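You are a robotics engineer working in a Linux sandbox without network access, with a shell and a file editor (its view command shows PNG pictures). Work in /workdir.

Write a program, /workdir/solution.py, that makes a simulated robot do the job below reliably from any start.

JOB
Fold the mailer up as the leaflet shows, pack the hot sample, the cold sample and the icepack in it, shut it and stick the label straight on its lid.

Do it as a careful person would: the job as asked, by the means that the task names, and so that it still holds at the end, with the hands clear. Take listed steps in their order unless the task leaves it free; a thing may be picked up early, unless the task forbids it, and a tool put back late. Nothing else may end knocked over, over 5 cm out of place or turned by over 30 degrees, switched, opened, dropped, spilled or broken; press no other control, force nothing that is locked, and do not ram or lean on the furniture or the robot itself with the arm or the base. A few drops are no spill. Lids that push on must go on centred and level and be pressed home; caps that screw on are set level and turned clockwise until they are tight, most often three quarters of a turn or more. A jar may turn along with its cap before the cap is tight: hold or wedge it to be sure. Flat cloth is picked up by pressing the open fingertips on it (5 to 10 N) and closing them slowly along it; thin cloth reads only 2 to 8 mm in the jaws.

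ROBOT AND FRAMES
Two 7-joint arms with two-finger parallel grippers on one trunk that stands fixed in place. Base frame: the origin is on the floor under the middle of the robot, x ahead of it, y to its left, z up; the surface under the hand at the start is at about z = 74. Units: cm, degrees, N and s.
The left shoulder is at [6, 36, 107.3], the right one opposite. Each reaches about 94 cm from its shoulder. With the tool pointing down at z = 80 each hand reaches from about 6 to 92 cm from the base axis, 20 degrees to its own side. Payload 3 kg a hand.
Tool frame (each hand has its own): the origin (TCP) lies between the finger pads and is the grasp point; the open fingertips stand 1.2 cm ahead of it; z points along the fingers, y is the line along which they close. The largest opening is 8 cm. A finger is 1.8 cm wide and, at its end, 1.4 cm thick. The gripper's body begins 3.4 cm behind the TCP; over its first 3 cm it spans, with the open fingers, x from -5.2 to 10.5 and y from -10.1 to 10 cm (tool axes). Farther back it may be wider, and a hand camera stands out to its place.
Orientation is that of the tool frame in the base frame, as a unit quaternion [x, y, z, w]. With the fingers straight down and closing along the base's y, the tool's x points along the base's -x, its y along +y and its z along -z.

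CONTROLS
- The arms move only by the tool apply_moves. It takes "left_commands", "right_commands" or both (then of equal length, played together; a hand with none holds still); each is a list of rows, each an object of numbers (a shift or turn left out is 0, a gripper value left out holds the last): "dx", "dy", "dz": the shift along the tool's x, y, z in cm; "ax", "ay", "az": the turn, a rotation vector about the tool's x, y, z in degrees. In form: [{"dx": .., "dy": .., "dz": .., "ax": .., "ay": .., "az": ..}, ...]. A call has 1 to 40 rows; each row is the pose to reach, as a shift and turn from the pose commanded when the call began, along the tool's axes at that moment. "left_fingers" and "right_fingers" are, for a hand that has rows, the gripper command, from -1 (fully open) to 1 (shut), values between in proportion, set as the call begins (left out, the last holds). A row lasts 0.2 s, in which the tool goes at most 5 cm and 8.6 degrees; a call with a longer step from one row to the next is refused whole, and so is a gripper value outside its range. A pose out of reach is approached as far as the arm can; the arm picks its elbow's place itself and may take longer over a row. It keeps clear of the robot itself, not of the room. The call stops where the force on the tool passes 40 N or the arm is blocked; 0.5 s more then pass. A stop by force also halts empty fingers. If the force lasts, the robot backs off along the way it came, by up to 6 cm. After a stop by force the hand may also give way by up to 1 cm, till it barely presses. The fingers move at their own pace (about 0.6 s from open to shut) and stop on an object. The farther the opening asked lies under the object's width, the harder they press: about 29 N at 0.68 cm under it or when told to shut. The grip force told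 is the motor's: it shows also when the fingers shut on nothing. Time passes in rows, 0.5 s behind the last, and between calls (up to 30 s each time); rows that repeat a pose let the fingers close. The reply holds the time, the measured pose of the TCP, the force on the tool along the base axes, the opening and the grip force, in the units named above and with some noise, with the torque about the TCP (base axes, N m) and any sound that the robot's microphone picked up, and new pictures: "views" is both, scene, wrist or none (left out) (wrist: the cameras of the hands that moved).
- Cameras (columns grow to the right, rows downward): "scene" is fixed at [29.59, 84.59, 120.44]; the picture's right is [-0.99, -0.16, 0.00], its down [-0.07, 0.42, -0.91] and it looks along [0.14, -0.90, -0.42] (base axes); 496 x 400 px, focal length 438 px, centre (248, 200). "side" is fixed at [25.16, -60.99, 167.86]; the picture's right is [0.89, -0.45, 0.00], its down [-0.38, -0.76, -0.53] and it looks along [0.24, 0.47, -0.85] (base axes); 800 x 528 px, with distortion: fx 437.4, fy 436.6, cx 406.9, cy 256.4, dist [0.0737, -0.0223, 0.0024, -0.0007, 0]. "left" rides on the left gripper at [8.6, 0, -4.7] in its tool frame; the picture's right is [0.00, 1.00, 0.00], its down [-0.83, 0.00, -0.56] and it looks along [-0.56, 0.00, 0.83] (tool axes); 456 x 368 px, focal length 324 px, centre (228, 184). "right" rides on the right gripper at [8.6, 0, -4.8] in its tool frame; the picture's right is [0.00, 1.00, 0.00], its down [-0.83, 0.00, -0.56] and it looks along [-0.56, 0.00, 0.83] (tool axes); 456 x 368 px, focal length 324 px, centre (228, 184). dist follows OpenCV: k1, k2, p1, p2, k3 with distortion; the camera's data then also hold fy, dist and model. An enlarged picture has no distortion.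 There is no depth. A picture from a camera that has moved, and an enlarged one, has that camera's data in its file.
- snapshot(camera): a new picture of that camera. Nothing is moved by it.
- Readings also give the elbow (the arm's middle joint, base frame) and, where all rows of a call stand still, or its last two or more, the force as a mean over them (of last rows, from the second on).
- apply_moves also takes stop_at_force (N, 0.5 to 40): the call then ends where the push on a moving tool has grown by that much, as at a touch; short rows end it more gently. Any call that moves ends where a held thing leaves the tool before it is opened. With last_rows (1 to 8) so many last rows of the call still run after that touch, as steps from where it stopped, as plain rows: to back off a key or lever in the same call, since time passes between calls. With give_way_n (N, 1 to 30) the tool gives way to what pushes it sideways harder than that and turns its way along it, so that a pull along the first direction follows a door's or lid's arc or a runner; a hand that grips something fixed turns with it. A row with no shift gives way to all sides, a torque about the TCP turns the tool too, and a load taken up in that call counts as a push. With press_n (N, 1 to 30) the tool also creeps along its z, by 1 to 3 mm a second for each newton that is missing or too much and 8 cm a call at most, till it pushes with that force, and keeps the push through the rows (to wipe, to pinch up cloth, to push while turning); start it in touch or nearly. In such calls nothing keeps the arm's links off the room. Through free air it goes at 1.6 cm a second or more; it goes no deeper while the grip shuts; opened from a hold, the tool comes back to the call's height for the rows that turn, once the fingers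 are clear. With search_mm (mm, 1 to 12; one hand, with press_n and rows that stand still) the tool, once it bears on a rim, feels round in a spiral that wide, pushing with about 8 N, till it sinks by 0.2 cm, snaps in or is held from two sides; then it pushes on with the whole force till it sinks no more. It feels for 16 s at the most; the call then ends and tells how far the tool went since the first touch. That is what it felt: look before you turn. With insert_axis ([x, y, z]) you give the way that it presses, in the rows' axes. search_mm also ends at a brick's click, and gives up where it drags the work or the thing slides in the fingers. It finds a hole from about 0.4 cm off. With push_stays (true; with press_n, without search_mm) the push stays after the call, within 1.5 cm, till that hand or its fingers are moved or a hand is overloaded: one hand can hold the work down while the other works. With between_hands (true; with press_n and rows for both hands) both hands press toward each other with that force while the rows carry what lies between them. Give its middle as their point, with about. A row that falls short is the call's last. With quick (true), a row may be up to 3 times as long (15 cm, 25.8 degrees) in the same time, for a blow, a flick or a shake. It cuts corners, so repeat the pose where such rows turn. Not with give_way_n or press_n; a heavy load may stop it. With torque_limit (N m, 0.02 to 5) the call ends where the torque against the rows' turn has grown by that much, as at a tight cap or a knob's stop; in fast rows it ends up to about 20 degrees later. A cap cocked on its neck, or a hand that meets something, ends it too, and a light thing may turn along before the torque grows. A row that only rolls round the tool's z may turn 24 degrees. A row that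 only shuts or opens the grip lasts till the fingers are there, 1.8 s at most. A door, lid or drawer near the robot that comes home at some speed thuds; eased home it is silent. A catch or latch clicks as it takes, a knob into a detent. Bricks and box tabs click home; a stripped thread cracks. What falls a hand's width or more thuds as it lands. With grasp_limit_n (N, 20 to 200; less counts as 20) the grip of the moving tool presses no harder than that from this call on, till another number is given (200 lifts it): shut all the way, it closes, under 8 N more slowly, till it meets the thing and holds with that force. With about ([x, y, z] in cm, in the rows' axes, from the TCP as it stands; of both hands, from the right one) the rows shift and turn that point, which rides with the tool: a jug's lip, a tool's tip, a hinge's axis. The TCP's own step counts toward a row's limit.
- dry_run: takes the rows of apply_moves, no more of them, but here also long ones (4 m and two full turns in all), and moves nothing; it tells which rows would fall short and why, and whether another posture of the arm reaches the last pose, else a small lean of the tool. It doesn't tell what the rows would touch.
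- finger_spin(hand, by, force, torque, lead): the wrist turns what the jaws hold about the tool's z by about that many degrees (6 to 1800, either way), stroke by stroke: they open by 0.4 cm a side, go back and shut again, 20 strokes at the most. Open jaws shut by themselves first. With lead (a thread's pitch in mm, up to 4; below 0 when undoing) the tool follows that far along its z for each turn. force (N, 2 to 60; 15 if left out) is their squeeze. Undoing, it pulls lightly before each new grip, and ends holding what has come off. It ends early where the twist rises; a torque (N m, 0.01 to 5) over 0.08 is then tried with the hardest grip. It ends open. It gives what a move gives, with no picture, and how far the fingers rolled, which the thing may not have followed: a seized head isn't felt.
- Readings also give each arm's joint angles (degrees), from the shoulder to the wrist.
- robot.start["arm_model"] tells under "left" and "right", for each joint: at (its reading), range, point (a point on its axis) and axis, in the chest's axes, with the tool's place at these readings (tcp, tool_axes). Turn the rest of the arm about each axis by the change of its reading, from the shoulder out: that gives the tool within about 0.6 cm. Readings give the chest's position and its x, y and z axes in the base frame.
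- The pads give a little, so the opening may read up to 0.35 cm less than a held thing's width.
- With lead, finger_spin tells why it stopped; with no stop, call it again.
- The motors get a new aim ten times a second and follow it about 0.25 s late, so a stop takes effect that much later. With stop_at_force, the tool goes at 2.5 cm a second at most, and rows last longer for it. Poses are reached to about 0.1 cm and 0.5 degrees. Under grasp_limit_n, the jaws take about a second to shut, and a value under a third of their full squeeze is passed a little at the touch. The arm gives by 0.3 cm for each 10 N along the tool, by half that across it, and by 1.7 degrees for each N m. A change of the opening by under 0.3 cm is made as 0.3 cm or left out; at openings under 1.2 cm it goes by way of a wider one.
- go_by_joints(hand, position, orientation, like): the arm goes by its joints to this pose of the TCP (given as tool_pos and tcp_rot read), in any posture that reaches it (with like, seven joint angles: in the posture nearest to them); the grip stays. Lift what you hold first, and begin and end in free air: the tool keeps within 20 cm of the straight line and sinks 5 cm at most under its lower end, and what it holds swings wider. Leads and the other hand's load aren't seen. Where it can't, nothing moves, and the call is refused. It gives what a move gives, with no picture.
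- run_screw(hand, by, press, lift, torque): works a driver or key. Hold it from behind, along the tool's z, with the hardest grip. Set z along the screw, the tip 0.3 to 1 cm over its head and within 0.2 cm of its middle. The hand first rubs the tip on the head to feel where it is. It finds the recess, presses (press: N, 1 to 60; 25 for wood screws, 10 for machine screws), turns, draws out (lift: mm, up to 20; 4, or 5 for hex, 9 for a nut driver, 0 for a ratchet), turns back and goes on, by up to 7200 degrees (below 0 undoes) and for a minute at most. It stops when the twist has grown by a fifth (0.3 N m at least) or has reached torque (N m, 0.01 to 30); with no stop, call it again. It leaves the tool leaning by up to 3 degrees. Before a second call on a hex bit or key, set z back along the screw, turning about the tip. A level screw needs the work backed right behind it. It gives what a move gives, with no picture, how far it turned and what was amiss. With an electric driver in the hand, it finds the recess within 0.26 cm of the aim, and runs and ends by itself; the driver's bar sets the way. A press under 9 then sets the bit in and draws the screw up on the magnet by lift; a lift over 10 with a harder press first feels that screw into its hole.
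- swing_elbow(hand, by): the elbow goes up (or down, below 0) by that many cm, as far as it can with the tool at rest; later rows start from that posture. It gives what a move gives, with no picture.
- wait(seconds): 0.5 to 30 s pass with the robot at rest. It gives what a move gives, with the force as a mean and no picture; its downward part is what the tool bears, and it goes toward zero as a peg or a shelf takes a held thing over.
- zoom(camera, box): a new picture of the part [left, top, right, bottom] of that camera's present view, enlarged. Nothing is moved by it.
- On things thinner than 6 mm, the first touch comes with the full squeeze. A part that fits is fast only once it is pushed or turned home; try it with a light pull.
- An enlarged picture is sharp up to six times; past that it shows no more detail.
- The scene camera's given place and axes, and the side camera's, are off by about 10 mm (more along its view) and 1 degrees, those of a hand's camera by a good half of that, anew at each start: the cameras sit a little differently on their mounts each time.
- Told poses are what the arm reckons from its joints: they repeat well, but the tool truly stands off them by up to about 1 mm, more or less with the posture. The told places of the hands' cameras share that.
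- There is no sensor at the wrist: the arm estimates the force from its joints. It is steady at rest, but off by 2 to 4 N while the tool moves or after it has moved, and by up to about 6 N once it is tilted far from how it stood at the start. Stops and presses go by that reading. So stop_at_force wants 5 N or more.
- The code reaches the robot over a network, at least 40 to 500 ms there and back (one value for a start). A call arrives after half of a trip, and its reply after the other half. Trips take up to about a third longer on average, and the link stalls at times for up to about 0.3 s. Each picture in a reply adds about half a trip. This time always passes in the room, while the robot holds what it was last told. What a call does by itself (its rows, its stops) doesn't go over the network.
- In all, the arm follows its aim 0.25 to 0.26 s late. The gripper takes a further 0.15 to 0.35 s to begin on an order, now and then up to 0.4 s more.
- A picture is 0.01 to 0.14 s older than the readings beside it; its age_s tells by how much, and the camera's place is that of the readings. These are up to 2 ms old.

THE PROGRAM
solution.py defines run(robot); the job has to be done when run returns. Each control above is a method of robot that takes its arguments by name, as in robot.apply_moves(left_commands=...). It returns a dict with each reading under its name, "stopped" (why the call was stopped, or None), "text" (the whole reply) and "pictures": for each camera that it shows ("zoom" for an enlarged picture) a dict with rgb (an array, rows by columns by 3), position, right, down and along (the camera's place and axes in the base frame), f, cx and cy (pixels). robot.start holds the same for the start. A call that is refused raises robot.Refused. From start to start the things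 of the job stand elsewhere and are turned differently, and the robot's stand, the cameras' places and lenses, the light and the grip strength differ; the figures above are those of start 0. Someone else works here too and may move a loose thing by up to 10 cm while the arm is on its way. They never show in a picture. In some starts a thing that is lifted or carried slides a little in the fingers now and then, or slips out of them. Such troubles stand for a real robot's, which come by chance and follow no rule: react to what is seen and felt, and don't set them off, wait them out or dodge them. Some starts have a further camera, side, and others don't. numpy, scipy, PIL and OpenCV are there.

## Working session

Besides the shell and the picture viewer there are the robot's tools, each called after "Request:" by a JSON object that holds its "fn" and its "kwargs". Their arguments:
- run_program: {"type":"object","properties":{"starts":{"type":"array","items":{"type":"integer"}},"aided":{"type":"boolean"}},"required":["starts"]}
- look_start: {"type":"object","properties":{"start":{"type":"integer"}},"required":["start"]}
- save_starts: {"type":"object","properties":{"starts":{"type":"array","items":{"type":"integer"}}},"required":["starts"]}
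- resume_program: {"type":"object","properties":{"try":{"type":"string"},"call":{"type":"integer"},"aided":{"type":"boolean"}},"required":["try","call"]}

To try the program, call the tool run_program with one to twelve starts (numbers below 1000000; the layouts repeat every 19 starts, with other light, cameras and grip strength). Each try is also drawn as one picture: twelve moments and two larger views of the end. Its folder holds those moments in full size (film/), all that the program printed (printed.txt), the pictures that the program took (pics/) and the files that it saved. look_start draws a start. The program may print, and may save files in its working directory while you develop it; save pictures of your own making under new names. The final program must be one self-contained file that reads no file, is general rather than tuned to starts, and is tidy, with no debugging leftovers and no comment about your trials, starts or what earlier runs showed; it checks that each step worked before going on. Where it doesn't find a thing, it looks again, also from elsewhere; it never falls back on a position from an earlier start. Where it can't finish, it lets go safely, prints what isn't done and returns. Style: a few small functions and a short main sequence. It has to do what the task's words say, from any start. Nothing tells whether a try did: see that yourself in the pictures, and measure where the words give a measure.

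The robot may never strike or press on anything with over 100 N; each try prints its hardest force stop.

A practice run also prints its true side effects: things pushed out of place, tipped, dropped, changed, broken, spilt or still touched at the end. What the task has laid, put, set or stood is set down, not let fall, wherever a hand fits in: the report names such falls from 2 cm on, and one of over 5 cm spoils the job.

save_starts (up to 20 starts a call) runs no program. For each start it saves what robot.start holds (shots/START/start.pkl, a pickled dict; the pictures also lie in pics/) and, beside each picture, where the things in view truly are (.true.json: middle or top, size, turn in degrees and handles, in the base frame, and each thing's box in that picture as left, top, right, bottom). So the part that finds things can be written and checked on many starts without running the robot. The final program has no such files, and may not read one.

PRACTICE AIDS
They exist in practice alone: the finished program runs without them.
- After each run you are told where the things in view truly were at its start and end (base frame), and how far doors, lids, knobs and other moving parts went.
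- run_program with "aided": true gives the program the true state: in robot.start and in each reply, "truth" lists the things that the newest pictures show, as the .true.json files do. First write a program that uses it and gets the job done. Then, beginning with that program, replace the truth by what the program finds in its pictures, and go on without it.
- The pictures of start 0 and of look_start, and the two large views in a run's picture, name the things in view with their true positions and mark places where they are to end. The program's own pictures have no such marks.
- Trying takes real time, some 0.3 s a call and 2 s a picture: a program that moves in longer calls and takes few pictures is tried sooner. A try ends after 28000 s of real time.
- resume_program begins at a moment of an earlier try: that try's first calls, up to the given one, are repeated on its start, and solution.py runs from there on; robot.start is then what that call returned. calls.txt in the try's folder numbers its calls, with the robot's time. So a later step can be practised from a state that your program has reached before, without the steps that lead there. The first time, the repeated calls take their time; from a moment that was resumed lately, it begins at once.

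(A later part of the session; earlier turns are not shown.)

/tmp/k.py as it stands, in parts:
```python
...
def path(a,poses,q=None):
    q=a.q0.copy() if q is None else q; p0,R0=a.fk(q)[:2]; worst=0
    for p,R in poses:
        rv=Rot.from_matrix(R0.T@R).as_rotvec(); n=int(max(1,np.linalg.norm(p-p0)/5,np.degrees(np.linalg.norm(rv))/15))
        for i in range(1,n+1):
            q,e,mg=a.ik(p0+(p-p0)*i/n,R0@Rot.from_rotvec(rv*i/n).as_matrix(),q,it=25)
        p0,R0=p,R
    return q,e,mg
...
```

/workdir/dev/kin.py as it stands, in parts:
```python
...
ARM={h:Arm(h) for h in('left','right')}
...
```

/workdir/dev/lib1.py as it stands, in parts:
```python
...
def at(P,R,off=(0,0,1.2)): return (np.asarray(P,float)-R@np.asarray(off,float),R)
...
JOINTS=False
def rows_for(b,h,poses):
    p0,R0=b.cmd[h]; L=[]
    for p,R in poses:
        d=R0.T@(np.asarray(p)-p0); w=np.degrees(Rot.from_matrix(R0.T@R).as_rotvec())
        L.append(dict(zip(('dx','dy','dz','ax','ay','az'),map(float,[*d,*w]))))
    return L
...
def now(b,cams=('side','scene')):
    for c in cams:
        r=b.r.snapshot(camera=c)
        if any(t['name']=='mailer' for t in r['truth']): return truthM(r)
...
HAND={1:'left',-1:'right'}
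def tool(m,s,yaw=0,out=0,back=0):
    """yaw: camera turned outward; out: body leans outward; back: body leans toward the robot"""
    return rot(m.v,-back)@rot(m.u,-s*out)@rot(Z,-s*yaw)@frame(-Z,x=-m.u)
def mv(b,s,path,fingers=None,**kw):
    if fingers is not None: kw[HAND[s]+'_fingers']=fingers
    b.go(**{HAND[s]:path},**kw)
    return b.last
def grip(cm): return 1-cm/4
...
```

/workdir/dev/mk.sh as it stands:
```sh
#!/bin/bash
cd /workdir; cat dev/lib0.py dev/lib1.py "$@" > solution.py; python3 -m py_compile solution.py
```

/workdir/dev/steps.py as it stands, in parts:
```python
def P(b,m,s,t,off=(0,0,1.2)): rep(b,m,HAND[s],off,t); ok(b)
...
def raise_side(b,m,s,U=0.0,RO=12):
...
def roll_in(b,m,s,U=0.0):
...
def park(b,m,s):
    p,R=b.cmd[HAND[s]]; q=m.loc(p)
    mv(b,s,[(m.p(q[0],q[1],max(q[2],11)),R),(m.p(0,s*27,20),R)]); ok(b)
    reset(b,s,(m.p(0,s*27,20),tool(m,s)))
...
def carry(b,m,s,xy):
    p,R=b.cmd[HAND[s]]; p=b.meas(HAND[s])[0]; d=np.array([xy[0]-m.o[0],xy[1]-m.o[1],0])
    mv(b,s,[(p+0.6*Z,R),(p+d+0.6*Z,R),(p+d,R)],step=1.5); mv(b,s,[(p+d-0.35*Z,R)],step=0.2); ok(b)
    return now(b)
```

Request:
{"fn": "resume_program", "kwargs": {"try": "040_start16", "call": 37, "aided": true}}

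```text
start 16: the program ran to its end; ended at 92 s after 9 calls; force stops 0; side effects: sample box front is still touched; picture: runs/043_start16/film.png
truly, at the start (base frame, cm): mailer middle [38.5, -7.3, 74.1], turned -88.0 degrees; hot sample middle [56.5, 29.9, 75.2], turned 12.0 degrees; mailer inside top [38.9, -7.3, 74.3], turned -88.0 degrees; cold sample middle [54.6, 37.1, 75.2], turned 15.0 degrees; icepack middle [52.7, 44.4, 75.2], turned 18.0 degrees; label middle [46.2, -41.2, 81.5], turned -115.0 degrees; sample box leaflet middle [80.9, -15.8, 87.3], turned -105.0 degrees; sample tray middle [54.6, 37.1, 74.4], turned 15.0 degrees; mailer tuck flap middle [65.0, -6.6, 74.1], turned to -0.0 degrees (shut 90.0, open 0.0); mailer right lid wing middle [56.8, -18.4, 74.1], turned to 0.0 degrees (shut 90.0, open 0.0); mailer lid middle [56.4, -6.8, 74.1], turned to -0.0 degrees (shut 90.0, open 0.0); mailer right back ear middle [47.8, -19.7, 74.1], turned to 0.0 degrees (shut 90.0, open 0.0); mailer left inner wall middle [38.0, 13.1, 74.1], turned to 0.0 degrees (shut 90.0, open 0.0); mailer back wall middle [47.6, -7.1, 74.1], turned to -0.0 degrees (shut 90.0, open 0.0); mailer left wall top middle [38.1, 9.7, 74.1], turned to 0.0 degrees (shut 90.0, open 0.0); mailer left back ear middle [47.1, 5.5, 74.1], turned to 0.0 degrees (shut 90.0, open 0.0)
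truly, at the end (base frame, cm): mailer middle [36.0, 2.8, 74.2], turned -87.0 degrees; hot sample middle [56.5, 29.9, 75.2], turned 12.0 degrees; mailer inside top [36.4, 2.8, 74.3], turned -87.0 degrees; cold sample middle [54.6, 37.1, 75.2], turned 15.0 degrees; icepack middle [52.7, 44.4, 75.2], turned 18.0 degrees; label middle [46.2, -41.2, 81.5], turned -115.0 degrees; mailer right front ear middle [33.1, -8.2, 77.3], turned to 71.5 degrees (shut 90.0, open 0.0); mailer left front ear middle [29.5, 15.1, 77.2], turned to 0.0 degrees (shut 90.0, open 0.0); mailer front wall middle [30.1, 2.5, 77.3], turned to 89.0 degrees (shut 90.0, open 0.0); mailer right outer wall middle [36.6, -10.7, 74.2], turned to 0.1 degrees (shut 90.0, open 0.0); mailer left outer wall middle [35.4, 16.3, 74.2], turned to 0.3 degrees (shut 90.0, open 0.0); mailer right back ear middle [41.4, -7.7, 78.0], turned to 73.6 degrees (shut 90.0, open 0.0); mailer right wall top middle [36.8, -14.2, 74.2], turned to -0.0 degrees (shut 90.0, open 0.0); mailer left wall top middle [35.2, 19.7, 74.2], turned to 0.0 degrees (shut 90.0, open 0.0); mailer left back ear middle [42.6, 15.7, 76.9], turned to 0.1 degrees (shut 90.0, open 0.0); mailer back wall middle [43.3, 3.1, 77.0], turned to 64.4 degrees (shut 90.0, open 0.0)
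truly, parts that move: mailer tuck flap turns from 90 (shut) to 0 (open) degrees: -0 at the start, -0 to -0 on the way, 0 at the end; mailer right lid wing turns from 90 (shut) to 0 (open) degrees: 0 at the start, 0 to 0.1 on the way, 0.1 at the end; mailer lid turns from 90 (shut) to 0 (open) degrees: -0 at the start, -0 to 1.5 on the way, -0 at the end; mailer right back ear turns from 90 (shut) to 0 (open) degrees: 0 at the start, 0 to 140.6 on the way, 73.6 at the end; mailer left inner wall turns from 90 (shut) to 0 (open) degrees: 0 at the start, 0 to 0 on the way, -0 at the end; mailer back wall turns from 90 (shut) to 0 (open) degrees: -0 at the start, -0 to 138.4 on the way, 64.4 at the end; mailer left wall top turns from 90 (shut) to 0 (open) degrees: 0 at the start, 0 to 0 on the way, 0 at the end; mailer left back ear turns from 90 (shut) to 0 (open) degrees: 0 at the start, -0.4 to 0.1 on the way, 0.1 at the end
pinch tip [-5.94 -6.58  3.37] F [-1.5  0.2 -0.3] Fo [-0.5  1.1  5.9] 0.28 (array([0. , 0.1, 0.2]), -87.0, 0) B=64.2 F=89.5  
off left 4.47 [29.65  9.14 79.11] [29.56  9.11 83.58] [44.9, 10.7, 2.8, 162.2, -3.5, 6.9, -36.3] ['left hand out of reach, approached as far as the arm can: row 1 (row 1: the arm would meet the other arm; short by 1.3 cm and 0.0 degrees)', 'chest axes: [[1.0, 0.0, 0.0001], [0.0, 1.0, -0.0001], [-0.0001, 0.0001, 1.0]]']
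off left 25.84 [29.64  9.13 79.08] [34.49 29.66 94.  ] [44.9, 10.7, 2.8, 162.1, -3.5, 7.0, -36.3] ['left hand out of reach, approached as far as the arm can: row 1 (row 1: the arm would meet the other arm; short by 2.9 cm and 0.0 degrees)']
['left hand out of reach, approached as far as the arm can: row 1 (row 1: the arm would meet the other arm; short by 2.9 cm and 0.0 degrees)']
ABORT
```

```bash
cd /workdir; cat dev/e34.py dev/e35.py; cat > dev/e40.py <<'EOF'
HIDE={'Lbe','Lfe'}
def relean(b,m,s,V=7,lean=20):
    p,R=b.cmd[HAND[s]]
    mv(b,s,[(p,R)]*3,grip(0.9))
    R=tool(m,s,90,lean); p=m.p(-5.9,s*V,4.5)
    mv(b,s,[(p,R)],turn=4); mv(b,s,[(p,R)]*4,1,views='wrist'); P(b,m,s,'pinch')
    mv(b,s,[(p-0.35*Z,R)],step=0.2)
def main(b):
    m=now(b)
    park(b,m,-1); relean(b,m,1); m=now(b)
    raise_side(b,m,-1); roll_in(b,m,-1)
EOF
dev/mk.sh dev/steps.py dev/e40.py
```

```text
def main(b):
    robot=b.r; m=truthM(robot.start); XE=23.0; h='left'
    b.go(left=[(np.array([35,30,100.]),b.cmd['left'][1])])
    Rd=frame(-Z,x=-m.u); push=m.o[0]-(XE+9.2)
    b.go(right=[at(m.p(31,0,8),Rd),at(m.p(31,0,0.8),Rd)],right_fingers=-1); ok(b)
    b.go(right=[at(m.p(31,0,0.12),Rd)]*2,step=0.2); ok(b)
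    b.go(right=[at(m.p(29.3+0.87-push,0,0.12),Rd)],step=1); ok(b)
    b.go(right=[at(m.p(31-push,0,5),Rd)])
    m=now(b); print('now',m.o,m.ang)
    V=7
    R0=frame(-Z,x=m.v); sy=np.sign(R0[:,1]@-m.u); DL=1.6
    def T(l): return rot(m.v,-l)@R0
    def pad(u,z,l): return at(m.p(u,V,z),T(l),(0,4*sy,1.2-DL))
    P=lambda t:(rep(b,m,h,(0,0,0),t),ok(b))
    RH=tool(m,-1,90,23)
    hold=lambda z:at(m.p(26.5,-7,z),RH,(0.875,0,1.2))
    b.go(right=[hold(5),hold(0.9)],right_fingers=1); ok(b)
    b.go(right=[hold(-0.2)]*2,step=0.2); ok(b); rep(b,m,'right',(0.875,0,1.2),'hold')
    b.go(left=[(m.p(-8,V,12),R0),pad(-13.3,3,17)]); ok(b)
    b.go(left=[pad(-12.7,0,17)],step=1); ok(b)
    b.go(left=[pad(-12.1,0,17),pad(-11.9,0.6,22),pad(-11.7,1.6,31),pad(-11.4,3.4,44)],step=0.3,turn=3,views='wrist'); P('lift')
    p,R=b.cmd[h]
    b.go(left=[(p,R)]*5,left_fingers=1,views='wrist'); P('closed')
    if b.last['left_opening']<0.1: raise Fail()
    D=3.65
    def swing(be,tf,tilt):
        s0,c0=sc(tilt); s1,c1=sc(be+tilt); s2,c2=sc(be+tilt+tf)
        return (m.p(12.2-6.3*c0-11.8*c1-D*c2,V,0.14+6.3*s0+11.8*s1+D*s2),T(90-be-tilt-tf))
    def sw(be): return swing(be,np.interp(be,[0,30,60,100,140],[36,30,20,8,0]),np.interp(be,[0,15,100,130],[0,3,3,0]))
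    for rng in ((10,60),(60,110),(110,125),(125,135),(135,140),(140,145),(145,150)):
        b.go(left=[sw(t) for t in np.linspace(rng[0],rng[1],max(4,(rng[1]-rng[0])//5+1))[1:]],views='wrist'); P(f'B {rng[1]}')
    show(b,'')
    b.go(left=[sw(t) for t in np.arange(145,79,-5)]); P('back')
    b.go(right=[hold(3),at(m.p(26.5,-27,10),RH)]); show(b,'free')
    def down(a): 
        s1,c1=sc(a); tf=np.interp(a,[0,30,80],[90,50,14]); s2,c2=sc(a+tf)
        return (m.p(5.9-11.8*c1-D*c2,V,0.14+0.1+11.8*s1+D*s2),T(90-a-tf))
    b.go(left=[down(t) for t in np.arange(80,-1,-5)],views='wrist'); P('down')
    show(b,'end',('side','scene','left'))
def main(b):
    m=M((32.1,-7.6),2.0); h='left'; V=7; D=3.65
    def T(l): return tool(m,1,90,0,l)
    P=lambda t:(rep(b,m,h,(0,0,0),t),ok(b))
    RH=tool(m,-1,90,23)
    hold=lambda z:at(m.p(26.5,-7,z),RH,(0.875,0,1.2))
    def swing(be,tf,tilt,du=0):
        s0,c0=sc(tilt); s1,c1=sc(be+tilt); s2,c2=sc(be+tilt+tf)
        return (m.p(12.2-6.3*c0-11.8*c1-D*c2+du,V,0.14+6.3*s0+11.8*s1+D*s2),T(90-be-tilt-tf))
    def sw(be): return swing(be,np.interp(be,[0,30,60,100,140],[36,30,20,8,0]),np.interp(be,[0,15,100,130],[0,3,3,0]),np.interp(be,[120,150],[0,-2.5]))
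    b.go(right=[hold(2),at(m.p(26.5,-27,12),RH)],views='wrist'); P('holder off')
    for rng in ((110,125),(125,135),(135,140),(140,144),(144,148),(148,152)):
        b.go(left=[sw(t) for t in np.linspace(rng[0],rng[1],max(4,(rng[1]-rng[0])//5+1))[1:]],views='wrist'); P(f'B {rng[1]}')
        if b.last['left_wrist_force'][2]>16: break
    show(b,'')
    b.go(left=[sw(t) for t in np.arange(rng[1]-5,79,-5)]); P('back')
    def down(a): 
        s1,c1=sc(a); tf=np.interp(a,[0,30,80],[90,50,14]); s2,c2=sc(a+tf)
        return (m.p(5.9-11.8*c1-D*c2,V,0.14+0.1+11.8*s1+D*s2),T(90-a-tf))
    b.go(left=[down(t) for t in np.arange(80,-1,-5)],views='wrist'); P('down')
    show(b,'end',('side','scene','left'))
```

Request:
{"fn": "resume_program", "kwargs": {"try": "040_start16", "call": 37, "aided": true}}

```text
start 16: the program ran to its end; ended at 91 s after 10 calls; force stops 0; side effects: sample box front is still touched; picture: runs/044_start16/film.png
truly, at the start (base frame, cm): mailer middle [38.5, -7.3, 74.1], turned -88.0 degrees; hot sample middle [56.5, 29.9, 75.2], turned 12.0 degrees; mailer inside top [38.9, -7.3, 74.3], turned -88.0 degrees; cold sample middle [54.6, 37.1, 75.2], turned 15.0 degrees; icepack middle [52.7, 44.4, 75.2], turned 18.0 degrees; label middle [46.2, -41.2, 81.5], turned -115.0 degrees; sample box leaflet middle [80.9, -15.8, 87.3], turned -105.0 degrees; sample tray middle [54.6, 37.1, 74.4], turned 15.0 degrees; mailer tuck flap middle [65.0, -6.6, 74.1], turned to -0.0 degrees (shut 90.0, open 0.0); mailer right lid wing middle [56.8, -18.4, 74.1], turned to 0.0 degrees (shut 90.0, open 0.0); mailer lid middle [56.4, -6.8, 74.1], turned to -0.0 degrees (shut 90.0, open 0.0); mailer right back ear middle [47.8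, -19.7, 74.1], turned to 0.0 degrees (shut 90.0, open 0.0); mailer left inner wall middle [38.0, 13.1, 74.1], turned to 0.0 degrees (shut 90.0, open 0.0); mailer back wall middle [47.6, -7.1, 74.1], turned to -0.0 degrees (shut 90.0, open 0.0); mailer left wall top middle [38.1, 9.7, 74.1], turned to 0.0 degrees (shut 90.0, open 0.0); mailer left back ear middle [47.1, 5.5, 74.1], turned to 0.0 degrees (shut 90.0, open 0.0)
truly, at the end (base frame, cm): mailer middle [35.9, 2.9, 76.3], turned -87.0 degrees; hot sample middle [56.5, 29.9, 75.2], turned 12.0 degrees; mailer inside top [36.3, 3.0, 76.5], turned -87.0 degrees; cold sample middle [54.6, 37.1, 75.2], turned 15.0 degrees; icepack middle [52.7, 44.4, 75.2], turned 18.0 degrees; label middle [46.2, -41.2, 81.5], turned -115.0 degrees; mailer left front ear middle [29.0, 15.5, 77.5], turned to -0.0 degrees (shut 90.0, open 0.0); mailer front wall middle [29.7, 3.0, 79.4], turned to 84.4 degrees (shut 90.0, open 0.0); mailer left outer wall middle [35.2, 16.3, 74.5], turned to 2.2 degrees (shut 90.0, open 0.0); mailer left wall top middle [35.0, 19.7, 74.2], turned to 4.1 degrees (shut 90.0, open 0.0); mailer right inner wall middle [36.9, -17.3, 79.3], turned to -0.0 degrees (shut 90.0, open 0.0); mailer left back ear middle [42.4, 16.2, 77.2], turned to 0.1 degrees (shut 90.0, open 0.0); mailer right wall top middle [36.8, -13.9, 78.8], turned to -0.0 degrees (shut 90.0, open 0.0); mailer back wall middle [43.1, 3.7, 79.2], turned to 64.1 degrees (shut 90.0, open 0.0); mailer left inner wall middle [34.8, 23.2, 74.1], turned to 2.0 degrees (shut 90.0, open 0.0); mailer right outer wall middle [36.6, -10.4, 78.3], turned to -0.1 degrees (shut 90.0, open 0.0)
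truly, parts that move: mailer tuck flap turns from 90 (shut) to 0 (open) degrees: -0 at the start, -0 to -0 on the way, -0 at the end; mailer right lid wing turns from 90 (shut) to 0 (open) degrees: 0 at the start, 0 to 0.1 on the way, 0.1 at the end; mailer lid turns from 90 (shut) to 0 (open) degrees: -0 at the start, -0.1 to -0 on the way, -0.1 at the end; mailer right back ear turns from 90 (shut) to 0 (open) degrees: 0 at the start, 0 to 0 on the way, 0 at the end; mailer left inner wall turns from 90 (shut) to 0 (open) degrees: 0 at the start, 0 to 2 on the way, 2 at the end; mailer back wall turns from 90 (shut) to 0 (open) degrees: -0 at the start, -0 to 64.2 on the way, 64.1 at the end; mailer left wall top turns from 90 (shut) to 0 (open) degrees: 0 at the start, 0 to 4.1 on the way, 4.1 at the end; mailer left back ear turns from 90 (shut) to 0 (open) degrees: 0 at the start, 0 to 0.1 on the way, 0.1 at the end
STOPPED stopped in row 5 (left hand): the held thing left the tool; the commanded pose is now the measured one
pinch tip [-5.89  6.65  3.48] F [0.8 1.9 2. ] Fo [-0.9  2.6 -0.3] 0.28 (array([0.2, 0.2, 1.1]), -86.0, 5) B=64.0 F=84.9 Low=2.2 Rfe=71.3  
['left hand out of reach, approached as far as the arm can: row 4 (row 4: joint 6 at its end (1 is at the shoulder); short by 0.3 cm and 4.0 degrees)']
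ABORT
```

```bash
cd /workdir; cat dev/kin.py dev/emu.py dev/t1.py; cat runs/044_start16/calls.txt | tail -12; python3 dev/layouts.py | head -40
```

```text
import numpy as np,pickle
from scipy.spatial.transform import Rotation as Rot
S=pickle.load(open('/workdir/shots/0/start.pkl','rb'))
AM=S['arm_model']; CH=np.array([0,0,107.3])
def rodr(a,t):
    K=np.array([[0,-a[2],a[1]],[a[2],0,-a[0]],[-a[1],a[0],0]]); return np.eye(3)+np.sin(t)*K+(1-np.cos(t))*K@K
class Arm:
    def __init__(s,h):
        m=AM[h]; s.h=h; s.q0=np.array(m['at']); s.lim=np.array(m['range']); s.pt=np.array(m['point'])+CH
        s.ax=np.array(m['axis']); s.ax/=np.linalg.norm(s.ax,axis=1)[:,None]; s.tcp=np.array(m['tcp'])+CH; s.R0=np.array(m['tool_axes']).T
    def fk(s,q):
        R=np.eye(3); t=np.zeros(3); P=[];A=[]
        for i in range(7):
            P.append(R@s.pt[i]+t); A.append(R@s.ax[i])
            r=rodr(s.ax[i],np.radians(q[i]-s.q0[i])); t=t+R@(s.pt[i]-r@s.pt[i]); R=R@r
        return R@s.tcp+t,R@s.R0,np.array(P),np.array(A)
    def ik(s,p,R,q=None,it=60,pref=None):
        q=(s.q0 if q is None else np.array(q,float)).copy(); mid=s.lim.mean(1); half=(s.lim[:,1]-s.lim[:,0])/2
        for k in range(it):
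            pp,RR,P,A=s.fk(q)
            e=np.r_[(p-pp)/30,Rot.from_matrix(R@RR.T).as_rotvec()]
            J=np.vstack([np.cross(A,pp-P).T/30,A.T])
            Ji=J.T@np.linalg.inv(J@J.T+1e-4*np.eye(6))
            x=(q-mid)/half; g=-0.5*x**7
            if pref is not None: g=g+0.05*np.radians(pref-q)
            d=Ji@e+(np.eye(7)-Ji@J)@g*(1 if k<it-8 else 0)
            d*=min(1,0.3/(np.abs(d).max()+1e-9))
            q=np.clip(q+np.degrees(d),s.lim[:,0],s.lim[:,1])
        pp,RR,P,A=s.fk(q)
        return q,np.linalg.norm(p-pp)+np.degrees(Rot.from_matrix(R@RR.T).magnitude())*0.3,min((q-s.lim[:,0]).min(),(s.lim[:,1]-q).min())
ARM={h:Arm(h) for h in('left','right')}
if __name__=='__main__':
    np.set_printoptions(precision=1,suppress=True,linewidth=200)
    print(ARM['right'].fk([31.0, -0.3, 12.4, 137.3, 24.0, 70.9, 29.5])[:3])
    print(ARM['left'].fk([-78.1, -96.3, 78.9, 125.5, 82.8, 110.3, 118.7])[0])
    exec(open('/workdir/dev/lib0.py').read()); exec(open('/workdir/dev/lib1.py').read())
    np.set_printoptions(precision=0,suppress=True,linewidth=200)
    a=ARM['right']
    for x in (35,45,55):
      for nm,ax in (('toward robot',[0,-1,0]),('away',[0,1,0]),('to own side',[1,0,0]),('to other side',[-1,0,0])):
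        out=[]
        q=None
        for lean in (0,20,40,60,80):
            R=rot(ax,lean)@frame(-Z,x=[-1,0,0]); q,e,mg=a.ik(np.array([x,0,80.]),R,q); out.append(f'{lean}:{e:.1f}/{mg:.0f}')
        print(x,nm,out,q)
import sys; sys.path.insert(0,'/workdir/dev')
from kin import *
exec(open('/workdir/dev/lib0.py').read()); exec(open('/workdir/dev/lib1.py').read())
np.set_printoptions(precision=0,suppress=True,linewidth=200)
def follow(a,q,p,R,W=np.ones(7),sc_=100):
    q=np.array(q,float); p0,R0,_,_=a.fk(q); rv=Rot.from_matrix(R@R0.T).as_rotvec()
    n=int(max(np.linalg.norm(p-p0)/1,np.degrees(np.linalg.norm(rv))/2,1))+1
    for i in range(1,n+1):
        pt=p0+(p-p0)*i/n; Rt=Rot.from_rotvec(rv*i/n).as_matrix()@R0
        for k in range(3):
            pp,RR,P,A=a.fk(q); e=np.r_[(pt-pp)/sc_,Rot.from_matrix(Rt@RR.T).as_rotvec()]
            J=np.vstack([np.cross(A,pp-P).T/sc_,A.T])*W
            q=q+np.degrees(W*(J.T@np.linalg.solve(J@J.T+1e-6*np.eye(6),e)))
    return q
if __name__=='__main__':
    a=ARM['left']
    obs=[[-1.9,-20.5,45.3,158.1,23.2,39.2,25.9],[14,9,9,161,103,36,-74],[20,-2,15,161,99,32,-55],[22,5,16,156,107,29,-61],[28,17,19,144,118,23,-66],[49,18,7,144,77,9,-17]]
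    for q0,q1 in zip(obs,obs[1:]):
        p,R,P,A=a.fk(q1); print(q1,follow(a,q0,p,R),'elbow',P[3],'wrist',P[5],'tcp',p,'z',R[:,2]*100)
from emu import *
a=ARM['left']
def tr(name,path,q,m):
    out=[];mg=999
    for p,R in path:
        q=follow(a,q,p,R); P=a.fk(q)[2]; mg=min(mg,(q-a.lim[:,0]).min(),(a.lim[:,1]-q).min())
        out.append(f"{q.round().astype(int).tolist()} w{m.loc(P[5]).round().astype(int).tolist()}")
    print(name,'margin',round(mg),'elbow',P[3]); print('    ',' | '.join(out))
    return q
for c in ((36,-8),(42,-8),(42,0)):
    m=M(c,0); print(c)
    for sw in (0,20,40):
        p,R=at(m.p(0,26,18),tool(m,1))
        q,_,_=a.ik(p,R,[20,0,0,140,0,40,20])
        # swivel elbow outward
        for k in range(400):
            pp,RR,P,A=a.fk(q); J=np.vstack([np.cross(A,pp-P).T/100,A.T]); n=np.linalg.svd(J)[2][-1]
            d=unit(P[5]-P[0]); e=P[3]-P[0]; e-=d*(e@d); up=unit(Z-d*d[2]); side=np.cross(up,d); an=np.degrees(np.arctan2(e@side,e@up))
            if abs(an-sw)<0.6: break
            P2=a.fk(q+n)[2]; e2_=P2[3]-P2[0]; an2=np.degrees(np.arctan2(e2_@side,e2_@up))
            q=follow(a,q+n*np.sign((an2-an)*(sw-an)),p,R)
        print(' sw',sw,q)
        tr('  roll',[at(m.p(0,26,5),tool(m,1,0,52)),at(m.p(0,9,6),tool(m,1,0,40)),at(m.p(0,9,5),tool(m,1,0,20)),at(m.p(0,9,3),tool(m,1,0,0))],q,m)
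        tr('  ear ',[at(m.p(7,14,2.6),tool(m,1,90,30)),at(m.p(4,6,2.6),tool(m,1)),at(m.p(-7,14,2.6),tool(m,1))],q,m)
36 75.7 s apply_moves
37 77.6 s apply_moves
38 77.8 s snapshot
39 79.2 s apply_moves
40 81.2 s go_by_joints
41 83.4 s apply_moves
42 84.8 s apply_moves
43 86.3 s apply_moves
44 87.5 s apply_moves
45 87.6 s snapshot
46 89.4 s apply_moves
47 90.8 s apply_moves
0: box [39.8, -4.2] psi -27 minx 23.0 tray ymin 19 at x 46 xmin 26 feeder ymax -37 x 42..58
1: box [55.2, 0.8] psi -54 minx 33.2 tray ymin 16 at x 49 xmin 39 feeder ymax -32 x 52..67
2: box [41.0, -11.1] psi -10 minx 26.7 tray ymin 20 at x 50 xmin 27 feeder ymax -38 x 43..58
3: box [50.0, 1.9] psi -34 minx 32.6 tray ymin 26 at x 58 xmin 34 feeder ymax -26 x 54..69
4: box [41.0, 8.3] psi 29 minx 24.0 tray ymin 29 at x 60 xmin 37 feeder ymax -26 x 43..56
5: box [48.7, -4.1] psi -17 minx 33.2 tray ymin 21 at x 49 xmin 41 feeder ymax -37 x 53..70
6: box [49.0, -3.7] psi 10 minx 34.7 tray ymin 29 at x 38 xmin 36 feeder ymax -33 x 60..73
7: box [51.4, -0.5] psi 67 minx 27.9 tray ymin 28 at x 51 xmin 35 feeder ymax -26 x 53..68
8: box [41.1, 2.6] psi -26 minx 24.4 tray ymin 28 at x 62 xmin 39 feeder ymax -29 x 50..63
9: box [40.4, 1.6] psi -19 minx 24.6 tray ymin 26 at x 52 xmin 43 feeder ymax -30 x 46..58 leaflet [80.8, -0.2, 87.3] [42.0, 19.3, 26.5] -89.0
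10: box [45.0, 6.6] psi -36 minx 27.0 tray ymin 29 at x 48 xmin 33 feeder ymax -28 x 51..65
11: box [52.8, -8.0] psi -3 minx 39.9 tray ymin 30 at x 73 xmin 49 feeder ymax -30 x 56..71
12: box [52.4, -16.1] psi 7 minx 38.7 tray ymin 12 at x 64 xmin 42 feeder ymax -43 x 54..70
13: box [52.7, -5.1] psi 21 minx 36.7 tray ymin 16 at x 56 xmin 41 feeder ymax -35 x 59..73
14: box [40.0, -7.4] psi -14 minx 25.0 tray ymin 13 at x 53 xmin 35 feeder ymax -37 x 49..64
15: box [43.7, 0.5] psi -21 minx 27.7 tray ymin 30 at x 54 xmin 37 feeder ymax -25 x 50..65 leaflet [87.0, 4.5, 87.3] [42.0, 19.3, 26.5] -86.0
16: box [38.5, -7.3] psi 2 minx 25.9 tray ymin 24 at x 50 xmin 44 feeder ymax -35 x 41..57 leaflet [80.9, -15.8, 87.3] [42.0, 19.3, 26.5] -105.0
17: box [47.1, -7.4] psi 14 minx 32.1 tray ymin 17 at x 56 xmin 40 feeder ymax -32 x 50..63
18: box [53.5, -0.5] psi 38 minx 35.0 feeder ymax -30 x 59..74
```

View /workdir/runs/044_start16/film.png

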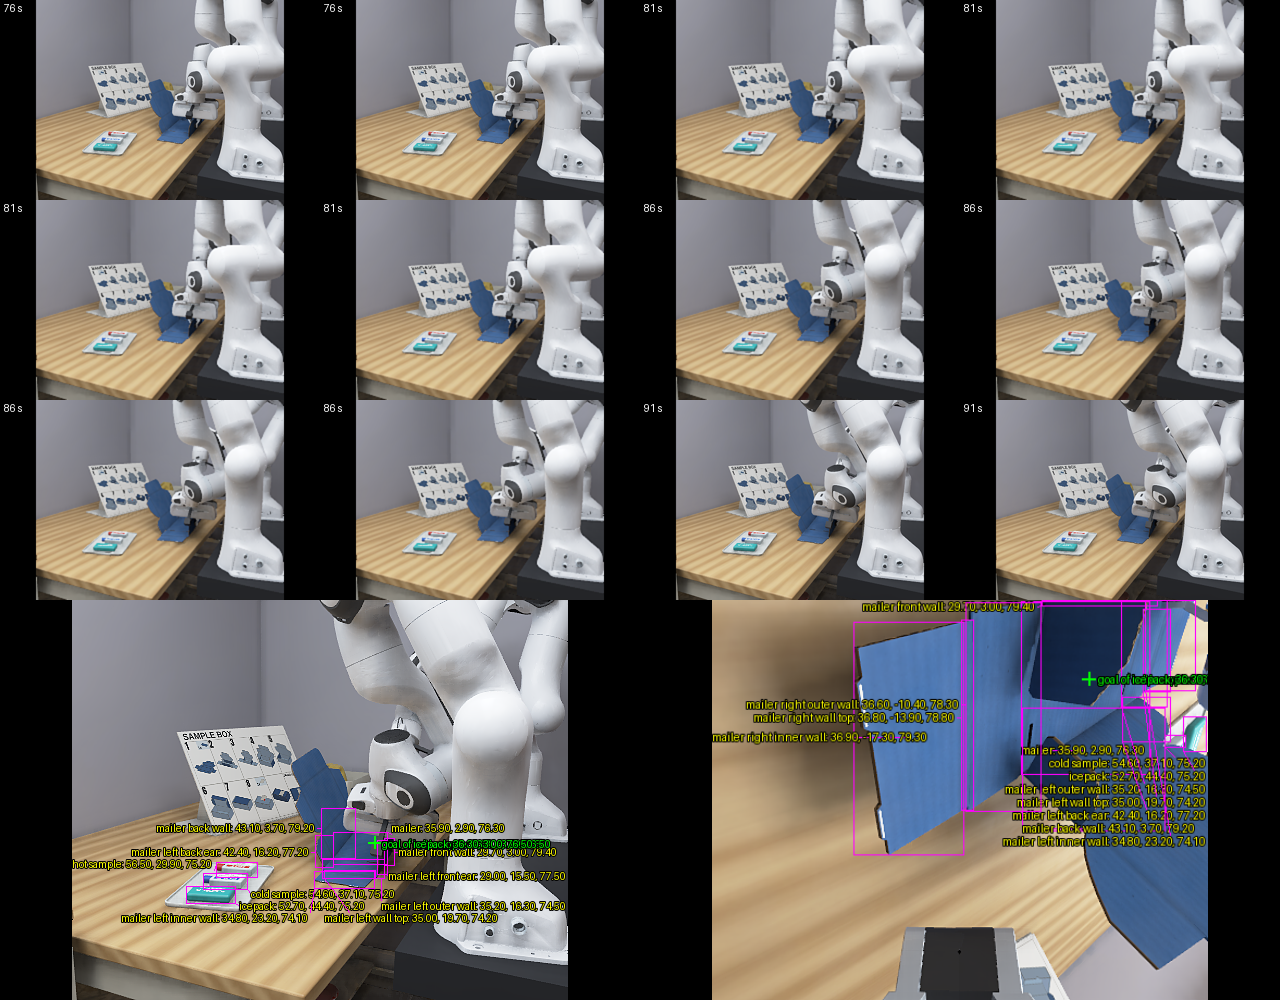

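```bash
cd /workdir; cat > dev/e40.py <<'EOF'
HIDE={'Lbe','Lfe'}
def relean(b,m,s,V=6.5,lean=20):
    p,R=b.cmd[HAND[s]]
    mv(b,s,[(p,R)]*5,grip(1.6))
    R=tool(m,s,90,lean); p=m.p(-5.9,s*V,4.6)
    mv(b,s,[(p,R)],turn=4); mv(b,s,[(p,R)]*4,1,views='wrist'); P(b,m,s,'pinch')
def main(b):
    global JOINTS
    m=now(b)
    park(b,m,-1); m=carry(b,m,1,(41,2)); 
    print(b.last['left_joint angles'],b.last['left_elbow'])
    b.last=b.r.swing_elbow(hand='left',by=10); print(b.last['left_joint angles'],b.last['left_elbow'])
    relean(b,m,1); m=carry(b,m,1,(41,2)); print(b.last['left_joint angles'],b.last['left_elbow'])
    raise_side(b,m,-1); roll_in(b,m,-1)
EOF
dev/mk.sh dev/steps.py dev/e40.py
```

```text
(no output)
```

Request:
{"fn": "resume_program", "kwargs": {"try": "040_start16", "call": 37, "aided": true}}

```text
start 16: the program ran to its end; ended at 102 s after 15 calls; force stops 0; side effects: sample box front is still touched; picture: runs/045_start16/film.png
truly, at the start (base frame, cm): mailer middle [38.5, -7.3, 74.1], turned -88.0 degrees; hot sample middle [56.5, 29.9, 75.2], turned 12.0 degrees; mailer inside top [38.9, -7.3, 74.3], turned -88.0 degrees; cold sample middle [54.6, 37.1, 75.2], turned 15.0 degrees; icepack middle [52.7, 44.4, 75.2], turned 18.0 degrees; label middle [46.2, -41.2, 81.5], turned -115.0 degrees; sample box leaflet middle [80.9, -15.8, 87.3], turned -105.0 degrees; sample tray middle [54.6, 37.1, 74.4], turned 15.0 degrees; mailer tuck flap middle [65.0, -6.6, 74.1], turned to -0.0 degrees (shut 90.0, open 0.0); mailer right lid wing middle [56.8, -18.4, 74.1], turned to 0.0 degrees (shut 90.0, open 0.0); mailer lid middle [56.4, -6.8, 74.1], turned to -0.0 degrees (shut 90.0, open 0.0); mailer right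 back ear middle [47.8, -19.7, 74.1], turned to 0.0 degrees (shut 90.0, open 0.0); mailer left inner wall middle [38.0, 13.1, 74.1], turned to 0.0 degrees (shut 90.0, open 0.0); mailer back wall middle [47.6, -7.1, 74.1], turned to -0.0 degrees (shut 90.0, open 0.0); mailer left wall top middle [38.1, 9.7, 74.1], turned to 0.0 degrees (shut 90.0, open 0.0); mailer left back ear middle [47.1, 5.5, 74.1], turned to 0.0 degrees (shut 90.0, open 0.0)
truly, at the end (base frame, cm): mailer middle [42.3, 2.7, 76.1], turned -83.0 degrees; hot sample middle [56.5, 29.9, 75.2], turned 12.0 degrees; mailer inside top [42.7, 2.8, 76.2], turned -83.0 degrees; cold sample middle [54.6, 37.1, 75.2], turned 15.0 degrees; icepack middle [52.7, 44.4, 75.2], turned 18.0 degrees; label middle [46.2, -41.2, 81.5], turned -115.0 degrees; mailer left front ear middle [33.6, 14.7, 77.1], turned to 0.5 degrees (shut 90.0, open 0.0); mailer front wall middle [35.1, 2.2, 78.9], turned to 64.6 degrees (shut 90.0, open 0.0); mailer left outer wall middle [40.7, 16.0, 74.4], turned to 2.3 degrees (shut 90.0, open 0.0); mailer right inner wall middle [44.8, -17.4, 78.7], turned to -0.0 degrees (shut 90.0, open 0.0); mailer left wall top middle [40.3, 19.5, 74.1], turned to 5.4 degrees (shut 90.0, open 0.0); mailer right wall top middle [44.3, -14.0, 78.3], turned to -0.0 degrees (shut 90.0, open 0.0); mailer left back ear middle [47.9, 16.4, 77.1], turned to 0.1 degrees (shut 90.0, open 0.0); mailer left inner wall middle [39.9, 22.9, 74.2], turned to 0.3 degrees (shut 90.0, open 0.0); mailer back wall middle [49.5, 4.0, 78.9], turned to 64.6 degrees (shut 90.0, open 0.0); mailer right front ear middle [38.6, -8.0, 81.3], turned to 71.2 degrees (shut 90.0, open 0.0)
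truly, parts that move: mailer tuck flap turns from 90 (shut) to 0 (open) degrees: -0 at the start, -0 to -0 on the way, -0 at the end; mailer right lid wing turns from 90 (shut) to 0 (open) degrees: 0 at the start, 0 to 0.1 on the way, 0.1 at the end; mailer lid turns from 90 (shut) to 0 (open) degrees: -0 at the start, -0.1 to -0 on the way, -0.1 at the end; mailer right back ear turns from 90 (shut) to 0 (open) degrees: 0 at the start, 0 to 0 on the way, 0 at the end; mailer left inner wall turns from 90 (shut) to 0 (open) degrees: 0 at the start, 0 to 0.3 on the way, 0.3 at the end; mailer back wall turns from 90 (shut) to 0 (open) degrees: -0 at the start, -0 to 64.6 on the way, 64.6 at the end; mailer left wall top turns from 90 (shut) to 0 (open) degrees: 0 at the start, 0 to 5.4 on the way, 5.4 at the end; mailer left back ear turns from 90 (shut) to 0 (open) degrees: 0 at the start, 0 to 0.1 on the way, 0.1 at the end
[40.4, 17.3, 2.4, 154.4, -4.3, 8.0, -40.5] [18.89, 24.49, 134.99]
[40.3, 17.3, 2.5, 154.4, -4.3, 7.9, -40.5] [19.02, 24.6, 135.0]
pinch tip [-5.9   6.11  3.23] F [-0.7 -0.6  1.5] Fo [-1.   1.4 -0.5] 0.8 (array([1.4, 0.5, 1. ]), -81.0, 5) B=64.2 F=70.1 Low=2.1 Rfe=71.2  
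[-3.1, 26.1, 37.1, 160.0, -3.3, -12.3, -53.9] [26.08, 32.11, 132.81]
['left hand out of reach, approached as far as the arm can: row 5 (row 5: joint 6 at its end (1 is at the shoulder); short by 0.3 cm and 4.0 degrees)']
ABORT
```

```bash
cd /workdir; cat > dev/e41.py <<'EOF'
import re
def main(b):
    m=now(b)
    park(b,m,-1); m=carry(b,m,1,(42,2))
    for hl in (0,8,16):
      for yaw in (0,):
        for wl in (0,15):
          for U in (0,):
            vs=list(range(-20,4))
            W=[at(m.p(U,v,3),tool(m,-1,yaw,wl)) for v in vs]
            H=[(m.p(-5.9,7,4.5),tool(m,1,90,hl))]*len(vs)
            r=b.r.dry_run(right_commands=rows_for(b,'right',W),left_commands=rows_for(b,'left',H))
            t=r['text']; print(hl,yaw,wl,U,t[:420].replace('\n',' | '))
EOF
dev/mk.sh dev/steps.py dev/e41.py; python3 -c "
import sys; sys.path.insert(0,'dev')
from kin import *
print(ARM['left'].lim.tolist(),ARM['right'].lim.tolist())"
```

```text
[[-164.0, 164.0], [-99.0, 99.0], [-164.0, 164.0], [6.0, 174.0], [-164.0, 164.0], [-33.0, 179.0], [-209.0, 119.0]] [[-164.0, 164.0], [-99.0, 99.0], [-164.0, 164.0], [6.0, 174.0], [-164.0, 164.0], [-33.0, 179.0], [-209.0, 119.0]]
```

Request:
{"fn": "resume_program", "kwargs": {"try": "040_start16", "call": 37, "aided": true}}

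```text
start 16: the program ran to its end; ended at 86 s after 12 calls; force stops 0; side effects: sample box front is still touched; picture: runs/046_start16/film.png
truly, at the start (base frame, cm): mailer middle [38.5, -7.3, 74.1], turned -88.0 degrees; hot sample middle [56.5, 29.9, 75.2], turned 12.0 degrees; mailer inside top [38.9, -7.3, 74.3], turned -88.0 degrees; cold sample middle [54.6, 37.1, 75.2], turned 15.0 degrees; icepack middle [52.7, 44.4, 75.2], turned 18.0 degrees; label middle [46.2, -41.2, 81.5], turned -115.0 degrees; sample box leaflet middle [80.9, -15.8, 87.3], turned -105.0 degrees; sample tray middle [54.6, 37.1, 74.4], turned 15.0 degrees; mailer tuck flap middle [65.0, -6.6, 74.1], turned to -0.0 degrees (shut 90.0, open 0.0); mailer right lid wing middle [56.8, -18.4, 74.1], turned to 0.0 degrees (shut 90.0, open 0.0); mailer lid middle [56.4, -6.8, 74.1], turned to -0.0 degrees (shut 90.0, open 0.0); mailer right back ear middle [47.8, -19.7, 74.1], turned to 0.0 degrees (shut 90.0, open 0.0); mailer left inner wall middle [38.0, 13.1, 74.1], turned to 0.0 degrees (shut 90.0, open 0.0); mailer back wall middle [47.6, -7.1, 74.1], turned to -0.0 degrees (shut 90.0, open 0.0); mailer left wall top middle [38.1, 9.7, 74.1], turned to 0.0 degrees (shut 90.0, open 0.0); mailer left back ear middle [47.1, 5.5, 74.1], turned to 0.0 degrees (shut 90.0, open 0.0)
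truly, at the end (base frame, cm): mailer middle [42.0, 2.1, 74.1], turned -87.0 degrees; hot sample middle [56.5, 29.9, 75.2], turned 12.0 degrees; mailer inside top [42.4, 2.1, 74.3], turned -87.0 degrees; cold sample middle [54.6, 37.1, 75.2], turned 15.0 degrees; icepack middle [52.7, 44.4, 75.2], turned 18.0 degrees; label middle [46.2, -41.2, 81.5], turned -115.0 degrees; mailer left front ear middle [35.5, 14.4, 77.2], turned to 0.0 degrees (shut 90.0, open 0.0); mailer front wall middle [36.1, 1.8, 77.3], turned to 89.4 degrees (shut 90.0, open 0.0); mailer left outer wall middle [41.4, 15.6, 74.2], turned to 0.3 degrees (shut 90.0, open 0.0); mailer left wall top middle [41.2, 19.0, 74.2], turned to 0.0 degrees (shut 90.0, open 0.0); mailer left back ear middle [48.6, 15.0, 76.9], turned to 0.1 degrees (shut 90.0, open 0.0); mailer back wall middle [49.3, 2.4, 77.0], turned to 64.5 degrees (shut 90.0, open 0.0); mailer left inner wall middle [41.0, 22.5, 74.2], turned to -0.0 degrees (shut 90.0, open 0.0); mailer right front ear middle [39.1, -8.9, 77.2], turned to 71.6 degrees (shut 90.0, open 0.0); mailer left lid wing middle [52.6, 14.1, 85.1], turned to 0.2 degrees (shut 90.0, open 0.0); mailer lid middle [53.1, 2.6, 85.0], turned to -0.1 degrees (shut 90.0, open 0.0)
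truly, parts that move: mailer tuck flap turns from 90 (shut) to 0 (open) degrees: -0 at the start, -0 to -0 on the way, -0 at the end; mailer right lid wing turns from 90 (shut) to 0 (open) degrees: 0 at the start, 0 to 0.1 on the way, 0.1 at the end; mailer lid turns from 90 (shut) to 0 (open) degrees: -0 at the start, -0.1 to -0 on the way, -0.1 at the end; mailer right back ear turns from 90 (shut) to 0 (open) degrees: 0 at the start, 0 to 0 on the way, 0 at the end; mailer left inner wall turns from 90 (shut) to 0 (open) degrees: 0 at the start, 0 to 0 on the way, -0 at the end; mailer back wall turns from 90 (shut) to 0 (open) degrees: -0 at the start, -0 to 64.5 on the way, 64.5 at the end; mailer left wall top turns from 90 (shut) to 0 (open) degrees: 0 at the start, 0 to 0 on the way, 0 at the end; mailer left back ear turns from 90 (shut) to 0 (open) degrees: 0 at the start, 0 to 0.1 on the way, 0.1 at the end
0 0 0 0 right hand would fall short: row 22, 23, 24 (row 22: the arm would meet the other arm; short by 1.1 cm and 0.0 degrees; no clear posture reaches the last pose from here; it does with the tool turned by [10.0, 11.0, 0.0] degrees about the base axes)
0 0 15 0 every row is in reach
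8 0 0 0 right hand would fall short: row 24 (row 24: the arm would meet the other arm; short by 1.1 cm and 0.0 degrees; no clear posture reaches the last pose from here; it does with the tool turned by [10.0, 11.0, 0.0] degrees about the base axes)
8 0 15 0 every row is in reach
16 0 0 0 every row is in reach
16 0 15 0 every row is in reach
```

```bash
cd /workdir; cat runs/046_start16/calls.txt | tail -14; cat > dev/e42.py <<'EOF'
HIDE={'Lbe','Lfe'}
def main(b):
    global JOINTS; JOINTS=True
    m=now(b)
    park(b,m,-1); m=carry(b,m,1,(42,2))
    raise_side(b,m,-1); print(b.last['left_joint angles']); roll_in(b,m,-1)
EOF
dev/mk.sh dev/steps.py dev/e42.py
```

```text
36 75.7 s apply_moves
37 77.6 s apply_moves
38 77.8 s snapshot
39 79.2 s apply_moves
40 81.1 s go_by_joints
41 83.2 s apply_moves
42 84.3 s apply_moves
43 84.4 s snapshot
44 84.7 s dry_run
45 84.9 s dry_run
46 85.0 s dry_run
47 85.2 s dry_run
48 85.3 s dry_run
49 85.5 s dry_run
```

Request:
{"fn": "resume_program", "kwargs": {"try": "040_start16", "call": 37, "aided": true}}

```text
start 16: the program ran to its end; ended at 90 s after 9 calls; force stops 1, the hardest at 118 N; side effects: sample box front is still touched; picture: runs/047_start16/film.png
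truly, at the start (base frame, cm): mailer middle [38.5, -7.3, 74.1], turned -88.0 degrees; hot sample middle [56.5, 29.9, 75.2], turned 12.0 degrees; mailer inside top [38.9, -7.3, 74.3], turned -88.0 degrees; cold sample middle [54.6, 37.1, 75.2], turned 15.0 degrees; icepack middle [52.7, 44.4, 75.2], turned 18.0 degrees; label middle [46.2, -41.2, 81.5], turned -115.0 degrees; sample box leaflet middle [80.9, -15.8, 87.3], turned -105.0 degrees; sample tray middle [54.6, 37.1, 74.4], turned 15.0 degrees; mailer tuck flap middle [65.0, -6.6, 74.1], turned to -0.0 degrees (shut 90.0, open 0.0); mailer right lid wing middle [56.8, -18.4, 74.1], turned to 0.0 degrees (shut 90.0, open 0.0); mailer lid middle [56.4, -6.8, 74.1], turned to -0.0 degrees (shut 90.0, open 0.0); mailer right back ear middle [47.8, -19.7, 74.1], turned to 0.0 degrees (shut 90.0, open 0.0); mailer left inner wall middle [38.0, 13.1, 74.1], turned to 0.0 degrees (shut 90.0, open 0.0); mailer back wall middle [47.6, -7.1, 74.1], turned to -0.0 degrees (shut 90.0, open 0.0); mailer left wall top middle [38.1, 9.7, 74.1], turned to 0.0 degrees (shut 90.0, open 0.0); mailer left back ear middle [47.1, 5.5, 74.1], turned to 0.0 degrees (shut 90.0, open 0.0)
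truly, at the end (base frame, cm): mailer middle [42.1, 2.7, 75.4], turned -87.0 degrees; hot sample middle [56.5, 29.9, 75.2], turned 12.0 degrees; mailer inside top [42.5, 2.8, 75.5], turned -87.0 degrees; cold sample middle [54.6, 37.1, 75.2], turned 15.0 degrees; icepack middle [52.7, 44.4, 75.2], turned 18.0 degrees; label middle [46.2, -41.2, 81.5], turned -115.0 degrees; mailer left front ear middle [34.9, 15.1, 77.3], turned to 0.2 degrees (shut 90.0, open 0.0); mailer front wall middle [35.6, 2.6, 78.5], turned to 78.9 degrees (shut 90.0, open 0.0); mailer right inner wall middle [43.3, -17.6, 77.1], turned to 0.0 degrees (shut 90.0, open 0.0); mailer left outer wall middle [41.3, 16.2, 74.3], turned to 2.2 degrees (shut 90.0, open 0.0); mailer right wall top middle [43.1, -14.2, 76.8], turned to -0.0 degrees (shut 90.0, open 0.0); mailer left wall top middle [41.1, 19.6, 74.2], turned to 2.4 degrees (shut 90.0, open 0.0); mailer left back ear middle [48.5, 15.9, 77.0], turned to 0.1 degrees (shut 90.0, open 0.0); mailer right outer wall middle [42.9, -10.7, 76.5], turned to 0.1 degrees (shut 90.0, open 0.0); mailer back wall middle [49.3, 3.4, 78.2], turned to 65.1 degrees (shut 90.0, open 0.0); mailer left inner wall middle [40.9, 23.0, 74.2], turned to 0.4 degrees (shut 90.0, open 0.0)
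truly, parts that move: mailer tuck flap turns from 90 (shut) to 0 (open) degrees: -0 at the start, -0 to -0 on the way, -0 at the end; mailer right lid wing turns from 90 (shut) to 0 (open) degrees: 0 at the start, 0 to 0.1 on the way, 0.1 at the end; mailer lid turns from 90 (shut) to 0 (open) degrees: -0 at the start, -0.1 to -0 on the way, -0.1 at the end; mailer right back ear turns from 90 (shut) to 0 (open) degrees: 0 at the start, 0 to 0 on the way, 0 at the end; mailer left inner wall turns from 90 (shut) to 0 (open) degrees: 0 at the start, 0 to 0.4 on the way, 0.4 at the end; mailer back wall turns from 90 (shut) to 0 (open) degrees: -0 at the start, -0 to 65.1 on the way, 65.1 at the end; mailer left wall top turns from 90 (shut) to 0 (open) degrees: 0 at the start, 0 to 3.6 on the way, 2.4 at the end; mailer left back ear turns from 90 (shut) to 0 (open) degrees: 0 at the start, 0 to 0.1 on the way, 0.1 at the end
STOPPED stopped in row 3 (right hand): the force on the tool passed its limit at 118 N (the readings are from after the stop); the commanded pose is now the measured one
beside tip [  0.02 -25.65   7.8 ] F [-2.2  0.8 -1.1] Fo [ 0.3 -0.   0.6] 0.0 (array([0.1, 0.7, 1.4]), -87.0, 5) B=65.1 F=79.0 Low=2.2 Lwt=2.4  [28, 10, -20, 152, 75, 43, -61]
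['stopped in row 3 (right hand): the force on the tool passed its limit at 118 N (the readings are from after the stop); the commanded pose is now the measured one']
ABORT
```

```bash
cd /workdir; sed -i 's/(42,2)/(42,7)/' dev/e42.py; dev/mk.sh dev/steps.py dev/e42.py
```

```text
(no output)
```

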